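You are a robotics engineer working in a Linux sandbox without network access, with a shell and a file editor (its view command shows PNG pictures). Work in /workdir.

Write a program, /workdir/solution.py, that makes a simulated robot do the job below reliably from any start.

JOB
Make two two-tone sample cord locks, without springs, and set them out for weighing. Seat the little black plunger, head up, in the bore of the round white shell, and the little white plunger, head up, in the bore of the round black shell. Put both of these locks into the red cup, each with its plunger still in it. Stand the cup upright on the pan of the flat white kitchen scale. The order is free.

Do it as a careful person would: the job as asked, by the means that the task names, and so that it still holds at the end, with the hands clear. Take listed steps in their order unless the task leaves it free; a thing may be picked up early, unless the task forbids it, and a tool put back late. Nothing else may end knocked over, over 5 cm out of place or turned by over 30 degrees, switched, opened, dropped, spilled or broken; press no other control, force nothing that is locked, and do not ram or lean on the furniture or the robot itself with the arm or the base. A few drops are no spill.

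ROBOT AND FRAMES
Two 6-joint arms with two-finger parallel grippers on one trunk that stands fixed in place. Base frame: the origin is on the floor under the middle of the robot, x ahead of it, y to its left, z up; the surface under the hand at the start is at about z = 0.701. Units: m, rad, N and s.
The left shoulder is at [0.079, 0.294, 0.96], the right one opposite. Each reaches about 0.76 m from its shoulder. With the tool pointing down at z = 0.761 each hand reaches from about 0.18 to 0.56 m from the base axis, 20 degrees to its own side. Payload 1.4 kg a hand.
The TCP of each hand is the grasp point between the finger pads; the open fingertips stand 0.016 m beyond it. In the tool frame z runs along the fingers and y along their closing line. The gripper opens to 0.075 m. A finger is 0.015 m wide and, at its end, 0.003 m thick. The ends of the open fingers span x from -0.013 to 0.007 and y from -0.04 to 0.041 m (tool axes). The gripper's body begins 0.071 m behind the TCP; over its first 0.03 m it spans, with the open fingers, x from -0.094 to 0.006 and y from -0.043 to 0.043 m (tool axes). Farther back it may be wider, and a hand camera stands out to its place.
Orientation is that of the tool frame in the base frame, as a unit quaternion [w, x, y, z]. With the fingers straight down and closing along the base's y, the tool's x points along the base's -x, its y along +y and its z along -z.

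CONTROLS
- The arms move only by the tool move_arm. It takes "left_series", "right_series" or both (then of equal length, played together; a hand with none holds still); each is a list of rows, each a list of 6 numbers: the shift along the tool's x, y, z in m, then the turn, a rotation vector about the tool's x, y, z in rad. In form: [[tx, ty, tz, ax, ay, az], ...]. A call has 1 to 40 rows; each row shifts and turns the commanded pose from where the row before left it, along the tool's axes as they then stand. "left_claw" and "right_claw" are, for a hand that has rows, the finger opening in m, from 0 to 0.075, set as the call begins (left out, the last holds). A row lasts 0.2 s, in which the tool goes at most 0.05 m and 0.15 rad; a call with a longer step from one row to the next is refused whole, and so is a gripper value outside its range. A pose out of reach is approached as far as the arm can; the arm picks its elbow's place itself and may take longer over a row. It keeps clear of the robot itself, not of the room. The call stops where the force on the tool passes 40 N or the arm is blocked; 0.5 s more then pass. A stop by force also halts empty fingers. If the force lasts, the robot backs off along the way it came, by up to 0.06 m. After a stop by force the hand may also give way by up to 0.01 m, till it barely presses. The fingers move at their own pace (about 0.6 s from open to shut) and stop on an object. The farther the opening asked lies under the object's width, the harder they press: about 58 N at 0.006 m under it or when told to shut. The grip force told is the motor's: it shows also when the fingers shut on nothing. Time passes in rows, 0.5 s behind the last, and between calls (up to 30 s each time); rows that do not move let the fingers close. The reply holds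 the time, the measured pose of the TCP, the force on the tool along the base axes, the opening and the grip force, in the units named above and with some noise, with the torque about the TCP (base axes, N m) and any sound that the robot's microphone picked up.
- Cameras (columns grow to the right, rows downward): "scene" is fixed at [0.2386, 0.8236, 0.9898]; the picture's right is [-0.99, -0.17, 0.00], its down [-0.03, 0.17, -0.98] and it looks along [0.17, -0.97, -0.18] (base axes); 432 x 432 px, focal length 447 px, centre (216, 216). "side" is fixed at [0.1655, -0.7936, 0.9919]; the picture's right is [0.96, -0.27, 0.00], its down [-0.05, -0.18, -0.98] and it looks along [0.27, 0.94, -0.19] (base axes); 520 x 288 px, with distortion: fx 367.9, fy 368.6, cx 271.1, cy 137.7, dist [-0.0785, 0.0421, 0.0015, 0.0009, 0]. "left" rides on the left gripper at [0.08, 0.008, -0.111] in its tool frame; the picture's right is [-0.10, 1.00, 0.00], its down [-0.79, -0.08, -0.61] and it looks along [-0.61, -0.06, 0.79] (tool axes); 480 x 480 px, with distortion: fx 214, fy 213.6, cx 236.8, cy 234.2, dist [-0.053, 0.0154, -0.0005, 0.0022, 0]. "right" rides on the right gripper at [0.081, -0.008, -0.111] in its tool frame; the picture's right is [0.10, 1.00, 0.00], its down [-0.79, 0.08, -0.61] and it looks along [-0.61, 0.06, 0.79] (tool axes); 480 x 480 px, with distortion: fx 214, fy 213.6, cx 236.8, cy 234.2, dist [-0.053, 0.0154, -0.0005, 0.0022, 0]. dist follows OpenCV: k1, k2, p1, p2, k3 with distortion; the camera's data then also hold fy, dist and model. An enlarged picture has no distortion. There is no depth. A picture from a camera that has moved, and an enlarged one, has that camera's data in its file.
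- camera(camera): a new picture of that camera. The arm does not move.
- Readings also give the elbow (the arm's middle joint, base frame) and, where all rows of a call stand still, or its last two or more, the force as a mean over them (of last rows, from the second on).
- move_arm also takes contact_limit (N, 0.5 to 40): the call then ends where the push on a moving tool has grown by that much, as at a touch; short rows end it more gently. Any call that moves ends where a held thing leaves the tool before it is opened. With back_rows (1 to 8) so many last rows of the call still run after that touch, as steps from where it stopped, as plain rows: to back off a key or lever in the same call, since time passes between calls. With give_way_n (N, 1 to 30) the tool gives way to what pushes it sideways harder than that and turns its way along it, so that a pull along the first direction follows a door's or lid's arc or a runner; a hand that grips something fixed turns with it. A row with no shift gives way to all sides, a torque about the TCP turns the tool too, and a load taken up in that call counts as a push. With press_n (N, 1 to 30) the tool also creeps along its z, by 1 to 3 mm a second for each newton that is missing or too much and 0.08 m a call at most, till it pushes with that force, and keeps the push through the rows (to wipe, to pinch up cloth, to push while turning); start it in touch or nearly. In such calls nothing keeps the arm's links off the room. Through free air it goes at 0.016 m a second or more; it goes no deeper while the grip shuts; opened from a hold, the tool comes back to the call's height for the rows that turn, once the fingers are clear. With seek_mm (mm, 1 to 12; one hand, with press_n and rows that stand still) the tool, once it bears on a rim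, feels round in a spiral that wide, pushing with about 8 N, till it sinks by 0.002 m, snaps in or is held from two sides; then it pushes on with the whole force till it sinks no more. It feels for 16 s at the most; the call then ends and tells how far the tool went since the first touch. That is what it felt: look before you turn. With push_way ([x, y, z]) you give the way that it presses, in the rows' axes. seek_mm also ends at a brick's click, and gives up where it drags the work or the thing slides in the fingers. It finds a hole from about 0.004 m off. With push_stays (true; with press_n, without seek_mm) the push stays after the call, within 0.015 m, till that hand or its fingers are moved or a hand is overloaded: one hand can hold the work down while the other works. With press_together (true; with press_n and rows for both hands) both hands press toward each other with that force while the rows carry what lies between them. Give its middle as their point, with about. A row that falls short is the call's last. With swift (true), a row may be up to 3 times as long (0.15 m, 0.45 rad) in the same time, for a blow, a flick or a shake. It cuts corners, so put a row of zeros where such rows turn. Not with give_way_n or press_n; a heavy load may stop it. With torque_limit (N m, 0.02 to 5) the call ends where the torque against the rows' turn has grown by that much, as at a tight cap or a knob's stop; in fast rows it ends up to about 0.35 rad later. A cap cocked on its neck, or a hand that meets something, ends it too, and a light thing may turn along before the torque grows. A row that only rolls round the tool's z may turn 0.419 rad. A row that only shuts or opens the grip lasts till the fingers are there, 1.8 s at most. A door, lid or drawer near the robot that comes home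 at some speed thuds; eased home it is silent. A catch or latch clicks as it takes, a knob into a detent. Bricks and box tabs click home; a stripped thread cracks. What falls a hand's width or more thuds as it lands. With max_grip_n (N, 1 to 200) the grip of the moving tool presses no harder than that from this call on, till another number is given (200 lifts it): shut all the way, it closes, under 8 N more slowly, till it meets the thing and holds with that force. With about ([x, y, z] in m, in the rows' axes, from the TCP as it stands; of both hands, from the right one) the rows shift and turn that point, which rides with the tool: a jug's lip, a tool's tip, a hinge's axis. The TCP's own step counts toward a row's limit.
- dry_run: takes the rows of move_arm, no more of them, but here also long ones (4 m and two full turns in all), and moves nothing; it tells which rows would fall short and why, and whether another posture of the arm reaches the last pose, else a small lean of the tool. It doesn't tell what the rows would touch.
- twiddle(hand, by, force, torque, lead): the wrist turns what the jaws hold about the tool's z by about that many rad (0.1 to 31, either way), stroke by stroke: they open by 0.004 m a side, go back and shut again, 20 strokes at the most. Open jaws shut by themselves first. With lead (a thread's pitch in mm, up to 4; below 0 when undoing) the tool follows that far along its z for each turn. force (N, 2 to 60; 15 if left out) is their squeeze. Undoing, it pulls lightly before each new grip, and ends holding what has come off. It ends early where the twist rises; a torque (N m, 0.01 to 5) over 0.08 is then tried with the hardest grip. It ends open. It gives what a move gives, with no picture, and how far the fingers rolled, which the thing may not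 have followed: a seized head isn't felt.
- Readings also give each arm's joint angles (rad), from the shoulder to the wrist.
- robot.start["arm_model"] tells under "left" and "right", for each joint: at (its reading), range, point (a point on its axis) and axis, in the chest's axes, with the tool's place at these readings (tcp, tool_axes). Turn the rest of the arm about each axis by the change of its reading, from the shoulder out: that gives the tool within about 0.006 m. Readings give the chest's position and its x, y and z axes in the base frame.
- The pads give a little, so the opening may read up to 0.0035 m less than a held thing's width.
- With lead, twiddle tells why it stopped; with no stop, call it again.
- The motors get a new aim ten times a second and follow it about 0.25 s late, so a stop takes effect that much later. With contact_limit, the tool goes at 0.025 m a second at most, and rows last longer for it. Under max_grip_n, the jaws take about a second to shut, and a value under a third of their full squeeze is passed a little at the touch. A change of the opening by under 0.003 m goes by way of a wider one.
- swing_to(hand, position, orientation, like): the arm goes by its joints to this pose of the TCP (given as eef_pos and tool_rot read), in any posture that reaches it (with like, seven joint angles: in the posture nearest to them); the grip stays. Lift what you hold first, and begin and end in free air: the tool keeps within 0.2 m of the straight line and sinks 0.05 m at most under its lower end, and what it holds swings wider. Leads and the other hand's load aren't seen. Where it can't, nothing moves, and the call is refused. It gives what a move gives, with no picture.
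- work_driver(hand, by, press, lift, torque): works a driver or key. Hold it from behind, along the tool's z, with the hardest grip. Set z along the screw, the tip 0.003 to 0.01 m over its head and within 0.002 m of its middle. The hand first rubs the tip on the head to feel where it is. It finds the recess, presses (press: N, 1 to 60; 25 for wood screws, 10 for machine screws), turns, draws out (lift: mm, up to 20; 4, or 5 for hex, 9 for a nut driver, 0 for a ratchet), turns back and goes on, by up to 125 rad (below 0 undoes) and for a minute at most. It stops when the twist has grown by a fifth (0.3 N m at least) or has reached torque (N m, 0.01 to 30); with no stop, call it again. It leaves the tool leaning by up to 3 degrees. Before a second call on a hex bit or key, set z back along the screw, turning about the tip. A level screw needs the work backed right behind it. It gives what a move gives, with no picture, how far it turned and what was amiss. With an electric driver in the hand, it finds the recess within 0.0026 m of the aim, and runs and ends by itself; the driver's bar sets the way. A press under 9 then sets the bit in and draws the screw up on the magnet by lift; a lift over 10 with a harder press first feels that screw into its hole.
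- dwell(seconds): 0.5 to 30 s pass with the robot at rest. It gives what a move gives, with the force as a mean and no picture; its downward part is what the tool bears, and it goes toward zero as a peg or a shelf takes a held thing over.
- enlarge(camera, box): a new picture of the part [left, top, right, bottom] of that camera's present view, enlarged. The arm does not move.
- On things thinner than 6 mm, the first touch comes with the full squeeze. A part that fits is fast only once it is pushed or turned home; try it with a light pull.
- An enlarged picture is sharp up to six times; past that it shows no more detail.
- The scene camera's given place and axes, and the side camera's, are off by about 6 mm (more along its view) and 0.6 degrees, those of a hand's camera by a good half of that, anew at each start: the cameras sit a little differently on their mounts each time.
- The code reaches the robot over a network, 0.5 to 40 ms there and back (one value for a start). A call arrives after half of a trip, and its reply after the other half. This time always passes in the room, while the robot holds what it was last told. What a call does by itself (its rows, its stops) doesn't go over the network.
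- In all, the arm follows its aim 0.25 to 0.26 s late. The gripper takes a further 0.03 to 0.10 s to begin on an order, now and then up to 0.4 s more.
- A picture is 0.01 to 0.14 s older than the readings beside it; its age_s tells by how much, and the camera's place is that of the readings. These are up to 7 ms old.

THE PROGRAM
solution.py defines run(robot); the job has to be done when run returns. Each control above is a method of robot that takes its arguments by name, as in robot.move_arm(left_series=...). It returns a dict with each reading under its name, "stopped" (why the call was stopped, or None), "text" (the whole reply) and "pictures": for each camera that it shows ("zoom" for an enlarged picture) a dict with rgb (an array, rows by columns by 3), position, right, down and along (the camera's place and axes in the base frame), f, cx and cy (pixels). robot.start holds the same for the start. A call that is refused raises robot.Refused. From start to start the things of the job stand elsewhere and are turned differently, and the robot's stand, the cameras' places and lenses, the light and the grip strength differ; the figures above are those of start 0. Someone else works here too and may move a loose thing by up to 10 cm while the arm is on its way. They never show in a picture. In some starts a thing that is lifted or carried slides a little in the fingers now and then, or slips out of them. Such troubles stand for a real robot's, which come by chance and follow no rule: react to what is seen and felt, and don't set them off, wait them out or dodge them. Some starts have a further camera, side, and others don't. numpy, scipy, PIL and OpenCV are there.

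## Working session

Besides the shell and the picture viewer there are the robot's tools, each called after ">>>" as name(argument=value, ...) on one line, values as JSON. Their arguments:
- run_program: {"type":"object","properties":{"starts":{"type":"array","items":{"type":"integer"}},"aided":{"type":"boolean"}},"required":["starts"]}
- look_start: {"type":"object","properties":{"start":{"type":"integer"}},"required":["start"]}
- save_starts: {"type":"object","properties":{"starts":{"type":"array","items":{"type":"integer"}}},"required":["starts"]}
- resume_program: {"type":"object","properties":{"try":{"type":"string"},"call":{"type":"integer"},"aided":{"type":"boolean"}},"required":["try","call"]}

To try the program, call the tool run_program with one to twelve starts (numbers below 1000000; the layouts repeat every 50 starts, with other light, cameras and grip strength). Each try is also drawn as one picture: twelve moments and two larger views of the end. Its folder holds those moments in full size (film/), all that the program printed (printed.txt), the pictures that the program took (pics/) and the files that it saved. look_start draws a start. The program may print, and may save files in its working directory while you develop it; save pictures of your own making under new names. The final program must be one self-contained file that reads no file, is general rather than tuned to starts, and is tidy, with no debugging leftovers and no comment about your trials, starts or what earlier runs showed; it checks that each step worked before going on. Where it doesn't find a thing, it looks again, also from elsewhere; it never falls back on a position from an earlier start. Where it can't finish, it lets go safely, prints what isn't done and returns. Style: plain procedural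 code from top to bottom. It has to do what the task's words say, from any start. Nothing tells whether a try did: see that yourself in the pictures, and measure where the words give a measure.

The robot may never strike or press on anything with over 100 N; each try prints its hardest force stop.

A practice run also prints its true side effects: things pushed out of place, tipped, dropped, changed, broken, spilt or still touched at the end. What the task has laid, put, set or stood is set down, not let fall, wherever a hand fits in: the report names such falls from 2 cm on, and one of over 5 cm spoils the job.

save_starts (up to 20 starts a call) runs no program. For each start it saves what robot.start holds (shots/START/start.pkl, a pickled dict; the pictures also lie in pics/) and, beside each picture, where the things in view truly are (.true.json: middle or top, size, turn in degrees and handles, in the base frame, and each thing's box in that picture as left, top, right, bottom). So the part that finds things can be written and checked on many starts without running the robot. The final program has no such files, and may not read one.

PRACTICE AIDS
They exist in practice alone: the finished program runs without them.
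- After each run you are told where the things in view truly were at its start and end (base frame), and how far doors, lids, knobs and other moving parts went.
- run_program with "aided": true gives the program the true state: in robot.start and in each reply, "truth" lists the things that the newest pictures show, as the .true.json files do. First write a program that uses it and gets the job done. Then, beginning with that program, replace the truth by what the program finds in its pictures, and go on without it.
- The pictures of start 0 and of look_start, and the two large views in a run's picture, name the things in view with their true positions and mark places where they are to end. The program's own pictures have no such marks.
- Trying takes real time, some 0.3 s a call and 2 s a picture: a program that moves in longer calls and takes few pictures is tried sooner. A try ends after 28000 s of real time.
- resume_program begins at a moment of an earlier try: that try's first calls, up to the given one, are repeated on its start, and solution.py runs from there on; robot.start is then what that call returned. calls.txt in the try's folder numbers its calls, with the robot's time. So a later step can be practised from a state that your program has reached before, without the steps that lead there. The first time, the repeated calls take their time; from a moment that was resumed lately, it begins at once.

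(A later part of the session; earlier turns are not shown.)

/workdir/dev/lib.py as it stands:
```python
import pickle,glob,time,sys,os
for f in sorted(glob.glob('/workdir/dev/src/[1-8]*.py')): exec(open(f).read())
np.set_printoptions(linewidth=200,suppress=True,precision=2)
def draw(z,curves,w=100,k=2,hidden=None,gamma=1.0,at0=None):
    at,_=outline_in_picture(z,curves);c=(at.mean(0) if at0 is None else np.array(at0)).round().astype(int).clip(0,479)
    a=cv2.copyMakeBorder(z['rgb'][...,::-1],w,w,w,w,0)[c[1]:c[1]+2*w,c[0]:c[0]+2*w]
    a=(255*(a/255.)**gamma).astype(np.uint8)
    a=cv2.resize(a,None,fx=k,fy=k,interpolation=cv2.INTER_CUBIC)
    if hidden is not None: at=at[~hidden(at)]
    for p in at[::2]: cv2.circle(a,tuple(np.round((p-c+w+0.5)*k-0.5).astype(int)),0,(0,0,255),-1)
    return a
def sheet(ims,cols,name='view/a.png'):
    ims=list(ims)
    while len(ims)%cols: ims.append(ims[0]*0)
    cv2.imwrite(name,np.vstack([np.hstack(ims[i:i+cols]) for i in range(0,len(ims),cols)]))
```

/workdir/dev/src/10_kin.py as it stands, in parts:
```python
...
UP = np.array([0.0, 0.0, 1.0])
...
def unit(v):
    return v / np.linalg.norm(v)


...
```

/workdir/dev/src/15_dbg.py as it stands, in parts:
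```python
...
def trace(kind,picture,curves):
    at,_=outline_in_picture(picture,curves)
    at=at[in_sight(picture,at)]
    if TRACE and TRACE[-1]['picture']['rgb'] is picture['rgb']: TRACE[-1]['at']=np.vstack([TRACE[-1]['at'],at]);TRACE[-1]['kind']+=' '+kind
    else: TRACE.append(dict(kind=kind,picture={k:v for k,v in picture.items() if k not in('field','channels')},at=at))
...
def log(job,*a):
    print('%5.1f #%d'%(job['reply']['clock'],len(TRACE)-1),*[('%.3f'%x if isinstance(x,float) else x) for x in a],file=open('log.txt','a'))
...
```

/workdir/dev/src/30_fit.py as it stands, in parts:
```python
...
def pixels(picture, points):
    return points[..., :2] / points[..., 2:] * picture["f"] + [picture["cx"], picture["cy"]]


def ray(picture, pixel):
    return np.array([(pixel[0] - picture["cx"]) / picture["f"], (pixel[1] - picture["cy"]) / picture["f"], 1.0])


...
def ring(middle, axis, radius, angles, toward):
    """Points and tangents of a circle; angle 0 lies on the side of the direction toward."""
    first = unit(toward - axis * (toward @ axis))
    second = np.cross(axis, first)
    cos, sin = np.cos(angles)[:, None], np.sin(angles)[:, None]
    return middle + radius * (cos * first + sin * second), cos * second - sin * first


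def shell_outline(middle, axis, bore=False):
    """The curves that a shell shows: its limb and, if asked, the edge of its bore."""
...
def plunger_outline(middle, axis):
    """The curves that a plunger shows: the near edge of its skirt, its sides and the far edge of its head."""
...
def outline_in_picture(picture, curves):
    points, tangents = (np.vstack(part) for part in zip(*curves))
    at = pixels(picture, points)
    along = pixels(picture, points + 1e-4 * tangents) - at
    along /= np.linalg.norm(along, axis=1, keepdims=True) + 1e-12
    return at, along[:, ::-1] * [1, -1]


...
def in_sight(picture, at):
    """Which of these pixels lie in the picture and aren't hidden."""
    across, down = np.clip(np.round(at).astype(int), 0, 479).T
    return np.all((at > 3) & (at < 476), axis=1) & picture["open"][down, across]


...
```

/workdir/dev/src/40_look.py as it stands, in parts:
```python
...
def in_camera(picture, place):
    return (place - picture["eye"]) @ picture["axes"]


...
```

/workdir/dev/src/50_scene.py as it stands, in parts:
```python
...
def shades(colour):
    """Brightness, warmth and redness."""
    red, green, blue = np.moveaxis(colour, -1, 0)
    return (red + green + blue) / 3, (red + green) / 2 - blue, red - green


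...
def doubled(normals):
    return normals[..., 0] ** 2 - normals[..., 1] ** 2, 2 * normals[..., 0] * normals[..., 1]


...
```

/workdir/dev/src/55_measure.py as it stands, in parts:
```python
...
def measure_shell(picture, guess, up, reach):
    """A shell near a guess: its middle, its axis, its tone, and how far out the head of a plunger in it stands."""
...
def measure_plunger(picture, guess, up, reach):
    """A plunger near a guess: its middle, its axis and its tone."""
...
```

View /workdir/view/sheet.png

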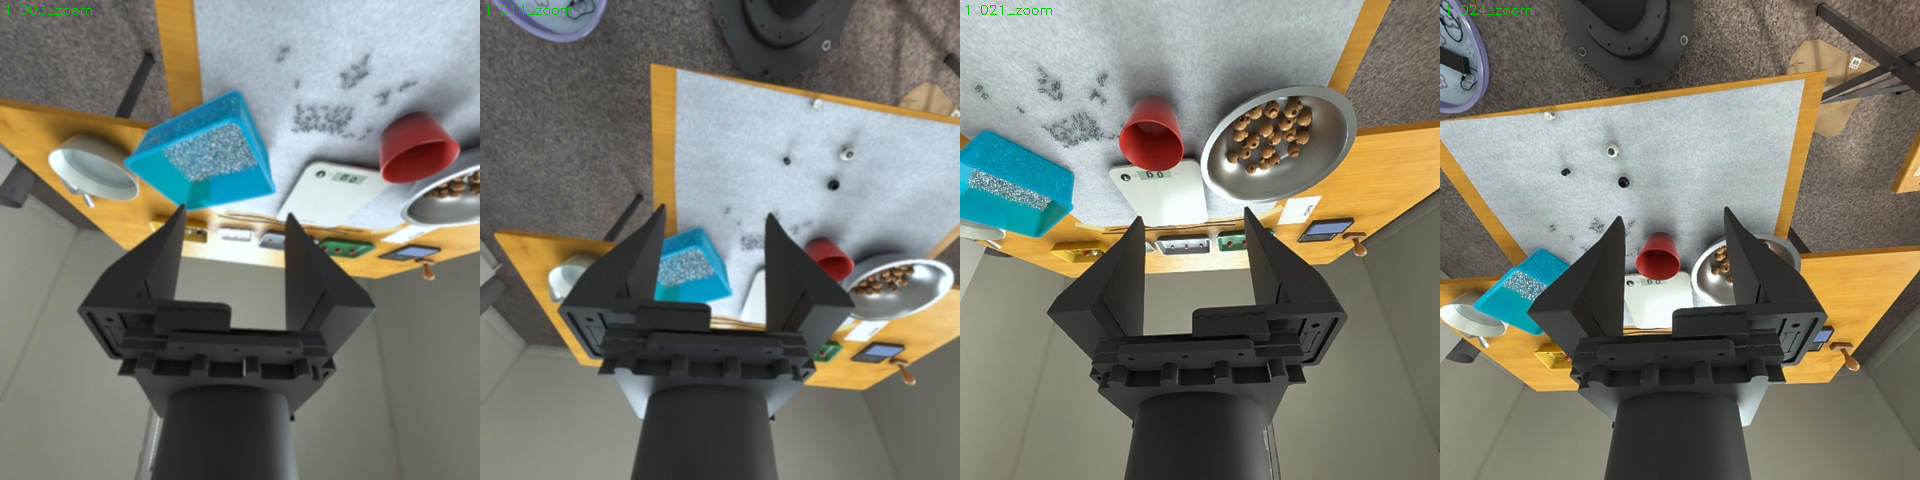

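```bash
cd /workdir; cat > dev/t13.py <<'E'
exec(open('dev/lib.py').read())
L=pickle.load(open('dev/layouts.pkl','rb'))
def align(picture,curves):
    at,n=outline_in_picture(picture,curves);s=in_sight(picture,at);at,n=at[s],n[s]
    u,v=np.round(at).astype(int).T
    return (picture['field'][v,u]*np.column_stack(doubled(n))).sum(1).mean()
def col(picture,pts):
    at=pixels(picture,pts);at=at[in_sight(picture,at)]
    u,v=np.round(at).astype(int).T
    return shades(np.log(cv2.GaussianBlur(picture['rgb'].astype(np.float32),(0,0),1.5)[v,u]+4))
rows=[]
for d in sys.argv[1:]:
    s=int(d.split('start')[1])%50
    P=[np.array(t['centre']) for t in L[s] if t['name'] in('cord lock plunger','cord lock shell')]
    for i,t in enumerate(pickle.load(open(d+'/trace.pkl','rb'))):
        if t['kind'].startswith('cup'): continue
        p=dict(t['picture']);c=t['at'][:150].mean(0);r=p['axes']@ray(p,c);g=p['eye']+r*(0.709-p['eye'][2])/r[2]
        r=p['axes']@ray(p,[240,240]);g2=p['eye']+r*(0.709-p['eye'][2])/r[2]
        if np.linalg.norm(g-g2)<0.03: g=g2
        part=measure_shell(p,g,UP,0.007) or measure_plunger(p,g,UP,0.005)
        if not part: continue
        m=in_camera(p,part['place']);ax=part['up']@p['axes']
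        cur=shell_outline(m,ax) if part['kind']=='shell' else plunger_outline(m,ax)
        l,w,rd=col(p,ring(m,unit(m),0.017,np.arange(0,6.28,0.1),UP)[0])
        li,wi,ri=col(p,ring(m,unit(m),0.003 if part['kind']=='plunger' else 0.007,np.arange(0,6.28,0.1),UP)[0])
        grey=(abs(w)<0.3)&(abs(rd)<0.2)&(l>np.percentile(l,80)-0.35)
        rows.append((min(np.linalg.norm((part['place']-q)[:2]) for q in P)<0.04,s,i,part['kind'],part['tone'],'sh %.2f al %.2f grey %.2f in %.2f %.2f %.2f z %d rng %d'%(part['share'],align(p,cur),grey.mean(),np.median(li)-np.percentile(l,70),np.median(wi),np.median(ri),1000*part['place'][2],1000*np.linalg.norm(m))))
for r in sorted(rows): print(*r)
E
python3 dev/t13.py runs/024_start*
```

```text
False 1 1 plunger white sh 0.50 al 0.40 grey 0.71 in -0.55 0.99 0.28 z 677 rng 833
False 1 2 plunger white sh 0.49 al 0.47 grey 0.71 in -0.55 1.00 0.28 z 680 rng 823
False 1 3 plunger white sh 0.60 al 0.30 grey 0.63 in -0.29 0.40 0.17 z 676 rng 629
False 1 4 plunger white sh 0.79 al 0.64 grey 0.68 in -0.13 0.30 0.03 z 687 rng 819
False 1 6 shell white sh 0.69 al 0.00 grey 0.44 in -0.36 0.31 0.15 z 678 rng 652
False 1 7 plunger white sh 0.45 al 0.14 grey 0.60 in -0.20 0.30 0.14 z 735 rng 532
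False 13 0 plunger white sh 0.57 al 0.25 grey 0.59 in -0.16 0.38 0.21 z 719 rng 555
False 13 1 plunger white sh 0.56 al 0.11 grey 0.44 in -0.37 0.49 0.25 z 682 rng 646
False 13 4 plunger white sh 0.46 al 0.17 grey 0.49 in -0.41 0.99 0.32 z 706 rng 582
False 13 5 plunger white sh 0.59 al 0.31 grey 0.44 in -0.50 0.94 0.30 z 734 rng 710
False 13 11 plunger white sh 0.62 al 0.23 grey 0.57 in 0.75 0.02 0.00 z 731 rng 677
False 13 15 shell white sh 0.53 al 0.22 grey 0.29 in 0.09 0.32 0.19 z 731 rng 526
False 22 0 plunger white sh 0.51 al 0.29 grey 0.65 in -0.01 0.06 0.01 z 685 rng 580
False 22 3 plunger white sh 0.47 al 0.39 grey 0.70 in -0.21 0.35 0.10 z 696 rng 692
False 22 5 plunger white sh 0.49 al 0.22 grey 0.59 in 0.00 0.06 0.01 z 729 rng 501
False 22 11 plunger white sh 0.63 al 0.63 grey 0.33 in -0.75 0.72 0.39 z 726 rng 574
False 22 12 plunger white sh 0.60 al 0.38 grey 0.27 in 0.31 0.04 0.01 z 699 rng 729
False 22 13 plunger white sh 0.47 al 0.17 grey 0.35 in 0.15 0.06 0.02 z 704 rng 716
False 31 4 plunger white sh 0.54 al 0.34 grey 0.37 in -0.62 0.57 0.34 z 712 rng 588
False 31 6 shell white sh 0.60 al 0.34 grey 0.32 in -0.06 0.27 0.15 z 681 rng 646
False 31 15 plunger black sh 0.54 al 0.42 grey 1.00 in -1.32 0.08 0.05 z 664 rng 621
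False 31 19 plunger black sh 0.56 al 0.43 grey 1.00 in -1.19 0.08 0.06 z 662 rng 628
False 31 31 plunger black sh 0.46 al 0.52 grey 1.00 in -1.26 0.02 -0.01 z 733 rng 325
False 31 48 plunger white sh 0.51 al 0.28 grey 0.76 in -0.12 0.31 0.15 z 730 rng 504
True 1 8 shell black sh 0.84 al 0.90 grey 1.00 in -1.45 -0.12 -0.08 z 705 rng 408
True 1 9 plunger black sh 0.94 al 0.91 grey 1.00 in -1.24 -0.10 -0.06 z 695 rng 372
True 13 8 plunger white sh 0.74 al 0.68 grey 1.00 in -0.14 0.03 -0.00 z 711 rng 420
True 13 10 plunger black sh 0.81 al 0.74 grey 1.00 in -1.20 -0.06 -0.01 z 709 rng 374
True 22 8 shell white sh 0.89 al 0.80 grey 1.00 in -0.26 0.10 0.03 z 701 rng 389
True 22 9 plunger white sh 0.81 al 0.77 grey 0.35 in -0.06 0.11 0.03 z 707 rng 329
True 22 10 shell black sh 0.79 al 0.84 grey 0.52 in -1.56 -0.03 0.02 z 702 rng 347
True 22 17 shell black sh 0.85 al 0.78 grey 0.52 in -1.60 -0.04 0.02 z 718 rng 371
True 22 19 shell black sh 0.85 al 0.77 grey 0.52 in -1.64 -0.03 0.02 z 719 rng 377
True 22 23 shell black sh 0.80 al 0.85 grey 0.51 in -1.55 -0.03 0.02 z 702 rng 347
True 22 24 shell white sh 0.85 al 0.80 grey 1.00 in -0.26 0.10 0.03 z 701 rng 389
True 22 25 plunger black sh 0.85 al 0.80 grey 0.90 in -1.24 -0.00 0.03 z 702 rng 339
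True 31 1 plunger white sh 0.77 al 0.81 grey 0.97 in -0.01 0.07 0.00 z 720 rng 348
True 31 2 shell white sh 0.92 al 0.68 grey 0.87 in -0.51 0.06 0.01 z 747 rng 439
True 31 3 plunger black sh 0.67 al 0.80 grey 1.00 in -1.17 -0.03 -0.01 z 715 rng 317
True 31 10 plunger black sh 0.93 al 0.87 grey 1.00 in -1.27 0.03 0.05 z 705 rng 358
True 31 11 shell white sh 0.74 al 0.67 grey 0.87 in -0.62 0.12 0.08 z 707 rng 423
True 31 12 shell white sh 0.76 al 0.68 grey 0.89 in -0.60 0.13 0.07 z 707 rng 423
True 31 14 plunger black sh 0.94 al 0.84 grey 1.00 in -1.36 0.03 0.05 z 702 rng 424
True 31 18 plunger black sh 0.94 al 0.86 grey 1.00 in -1.32 0.03 0.05 z 702 rng 426
True 31 23 shell white sh 0.70 al 0.70 grey 0.89 in -0.62 0.13 0.08 z 705 rng 425
True 31 24 shell white sh 0.80 al 0.67 grey 0.89 in -0.65 0.13 0.08 z 707 rng 423
True 31 27 plunger black sh 0.68 al 0.80 grey 1.00 in -1.15 -0.04 -0.01 z 716 rng 322
True 31 28 shell white sh 0.91 al 0.69 grey 0.89 in -0.47 0.06 0.01 z 749 rng 443
True 31 32 plunger black sh 0.89 al 0.76 grey 1.00 in -1.30 -0.04 -0.00 z 709 rng 291
True 31 35 plunger black sh 0.92 al 0.90 grey 1.00 in -1.43 -0.07 -0.01 z 720 rng 403
True 31 39 plunger black sh 0.67 al 0.72 grey 1.00 in -1.17 -0.03 0.00 z 709 rng 266
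True 31 40 shell white sh 0.91 al 0.73 grey 0.89 in -0.45 0.06 0.01 z 742 rng 366
True 31 43 plunger black sh 0.91 al 0.89 grey 1.00 in -1.36 -0.06 -0.02 z 697 rng 406
True 31 47 plunger black sh 0.92 al 0.85 grey 1.00 in -1.24 0.03 0.05 z 709 rng 301
True 31 49 shell black sh 0.74 al 0.77 grey 0.51 in -1.55 0.03 0.07 z 712 rng 416
```

```bash
cd /workdir; cat dev/exp_base.py dev/exp_s.py
```

```text
def park(job,arm):
    sg=1 if arm['hand']=='left' else -1
    p,R=pose(arm)
    if p[2]<0.85: move_to(job,arm,np.r_[p[:2],0.87],R)
    follow(job,arm,sweep(arm,arm['q'],inverse(arm,np.array([0.3,0.4*sg,0.97]),tool_axes(0.3*sg))))
def put(job,arm,point,target,R,**o):
    ok=move_to(job,arm,target-R@point,R,**o)
    if not ok: print('move failed',target,job['reply']['stopped'])
    return ok
def travel(job,arm,point,target,R,**o):
    p,R0=pose(arm)
    if p[2]<0.78: move_to(job,arm,np.r_[p[:2],0.79],R0)
    q=inverse(arm,target-R@point+UP*0.05,R)
    follow(job,arm,sweep(arm,arm['q'],q),**o)
    return put(job,arm,point,target,R)
def through(job,arm,point,poses,stride=0.003,**o):
    path=[];q=arm['q']
    for P,R in poses:
        path+=line(arm,q,P-R@point,R,stride);q=path[-1]
    ok=follow(job,arm,path,**o)
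    if not ok: print('stopped',job['reply']['stopped'],[l for l in job['reply']['text'].split('\n') if 'reach' in l]);raise SystemExit
def run(robot):
    try: run2(robot)
    finally: dump()
def log(*a): print(*a,file=open('log.txt','a'))
def near(T,name,S):
    t=min((t for t in T if t['name']==name),key=lambda t:np.linalg.norm(t['centre']-S),default=None)
    return (np.array(t['centre']),t['tilt']) if t else (np.zeros(3),-1)
tip=np.array([0,0,TIP])
def bearing(arm,P):
    a=P-arm['points'][0];return np.arctan2(a[1],a[0])
def pick(job,arm,P,R,grip=15,depth=0.0095):
    travel(job,arm,tip,P+UP*0.035,R,claw=0.03)
    if 'measured' not in arm: arm['measured']=measure_hand(job,arm)
    f=look_at(job,arm,'plunger',P,UP,120)
    for k in range(5):
        put(job,arm,tip,f['place']+f['up']*(depth+(0.008 if k==0 else 0)),R)
        f=look_at(job,arm,'plunger',f['place'],f['up'],30)
        e=pose(arm)[1].T@(f['place']+f['up']*depth-tips(arm));log(' err',1000*e,round(f['share'],2),f['up']*57)
        if np.abs(e).max()<0.0012: break
    p,R=pose(arm);ax=R.T@f['up'];held=np.r_[R.T@(f['place']-p),np.arcsin(ax[0]),0];held[1]=0
    play(job,arm,[arm['q']]*7,claw=0.0,max_grip_n=grip)
    move_to(job,arm,p+UP*0.03,R)
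    z=close_up(job,arm,tool_to_camera(arm,held[:3]));hid=finger_cover(arm,z,0.01)
    held,s=fit_held(arm,z,hid,held,[0.002,0.001,0.001,0.07,0.01]);log('held',held*[1000,1000,1000,57,57],s)
    return held
def both(job,arm,held,B,up):
    eye,C=camera_pose(arm);g=C.T@(B-eye)
    z=close_up(job,arm,tool_to_camera(arm,held[:3]));hid=finger_cover(arm,z,0.01)
    mask=np.zeros((480,480),np.uint8);cv2.fillConvexPoly(mask,cv2.convexHull(outline_in_picture(z,plunger_outline(tool_to_camera(arm,held[:3]),held_axis(held)@arm['eye_axes']))[0].astype(np.int32)),1)
    mask=cv2.dilate(mask,np.ones((9,9),np.uint8))
    hid2=lambda at:hid(at)|(mask[tuple(np.clip(np.round(at).astype(int),0,479).T[::-1])]>0)
    X,s=find_part(z,'shell',g,C.T@up,40,hid2,True);trace('shell',z,shell_outline(X,up),hid2)
    return eye+C@X,s,z,hid
def run2(robot):
    job={'robot':robot};arms={h:make_arm(robot.start,h) for h in HANDS}
    for h in HANDS: mount_camera(arms[h],robot.start['pictures'][h]);park(job,arms[h])
    pl=[np.r_[t['centre'][:2],0.701] for t in robot.start['truth'] if t['name']=='cord lock plunger']
    sh=[np.r_[t['centre'][:2],0.7092] for t in robot.start['truth'] if t['name']=='cord lock shell']
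    h='left';arm=arms[h];P=max(pl,key=lambda p:p[1]);S=min(sh,key=lambda p:abs(p[0]-0.33))
    rng=np.random.default_rng(int(P[0]*1e4))
    if round(S[0],3)==0.316:
        # free-air identification
        R=tool_axes(bearing(arm,S)+0.3,0.1);hx=heading(bearing(arm,S)+0.3)
        travel(job,arm,tip,S+UP*0.04,R,claw=0.075)
        f=look_at(job,arm,'shell',S,UP,120);B=f['place'];D=[];a0=arm['aim'].copy();a=a0.copy()
        for k in range(170):
            new=a0+rng.uniform(-1,1,6)*[0.012,0.028,0.018,0.016,0.014,0.014] if k%5 else a
            n=int(rng.choice([1,1,3,6]));rows=rows_between(arm,[a+(new-a)*i/n for i in range(n+1)]) or [[0.0]*6]
            r=robot.move_arm(left_series=rows);job['reply']=r;a=new;arm['q']=read_joints(arm,r)
            f=look_at(job,arm,'shell',B,UP,40);TRACE.clear()
            D.append(dict(a=a,n=n,q=arm['q'],raw=r['left_joint angles'],f=f,t=r['clock'],F=r['left_contact_force']))
        pickle.dump((D,arm),open('log.pkl','wb'));return
    held=pick(job,arm,P,tool_axes(bearing(arm,P)+0.4,0.1))
    yaw=bearing(arm,S)+0.3;R=tool_axes(yaw,0.1);hx=heading(yaw)
    travel(job,arm,held[:3],S+UP*0.02+hx*0.015,R)
    B,up=S,UP
    for trial in range(14):
        f=look_at(job,arm,'shell',B,up,120);up=f['up'];B=f['place']
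        if f['share']<0.5: print('no shell');break
        hx=unit(hx-up*(hx@up));w=hx;hy=np.cross(up,w)
        R=pose(arm)[1];a=R@held_axis(held);foot=held[:3]+0.002*held_axis(held)
        R0=turn(np.cross(a,up)*np.arccos(a@up)/np.linalg.norm(np.cross(a,up)))@R
        through(job,arm,foot,[(B+up*0.02,R0),(B+up*0.011,R0)],0.01)
        B,s,z,hid=both(job,arm,held,B,up)
        p,R=pose(arm);e1=1000*np.array([w,hy,up])@(p+R@foot-B-up*BALL_ABOVE)
        r=robot.move_arm(**{h+'_series':[[0]*6]*3},press_n=3,seek_mm=3,push_way=[float(x) for x in -R.T@up]);t0=job['reply']['clock'];job['reply']=r
        arm['q']=read_joints(arm,r);arm['aim']=arm['q']
        p,R=pose(arm);e3=1000*np.array([w,hy,up])@(p+R@foot-B-up*BALL_ABOVE)
        T=robot.camera(camera=h)['truth'];a,ta=near(T,'cord lock plunger',S);b,tb=near(T,'cord lock shell',S)
        msg=f'e1 {e1.round(1)} at {e3.round(1)} dz {1000*(a-b)[2]:.0f} t {ta} {tb} {r["clock"]-t0:.0f}s {(r["stopped"] or "")[30:55]}'
        through(job,arm,foot,[(p+R@foot+up*0.02,R0),(B+up*0.022+hx*0.018,R0)],0.005)
        z=close_up(job,arm,tool_to_camera(arm,held[:3]));hid=finger_cover(arm,z,0.01);h0=held
        held,s=fit_held(arm,z,hid,held,[0.002,0.001,0.001,0.07,0.01])
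        print(msg.replace('  ',' '),((held-h0)*[1000,1000,1000,57,57])[[0,2,3]].round(1))
```

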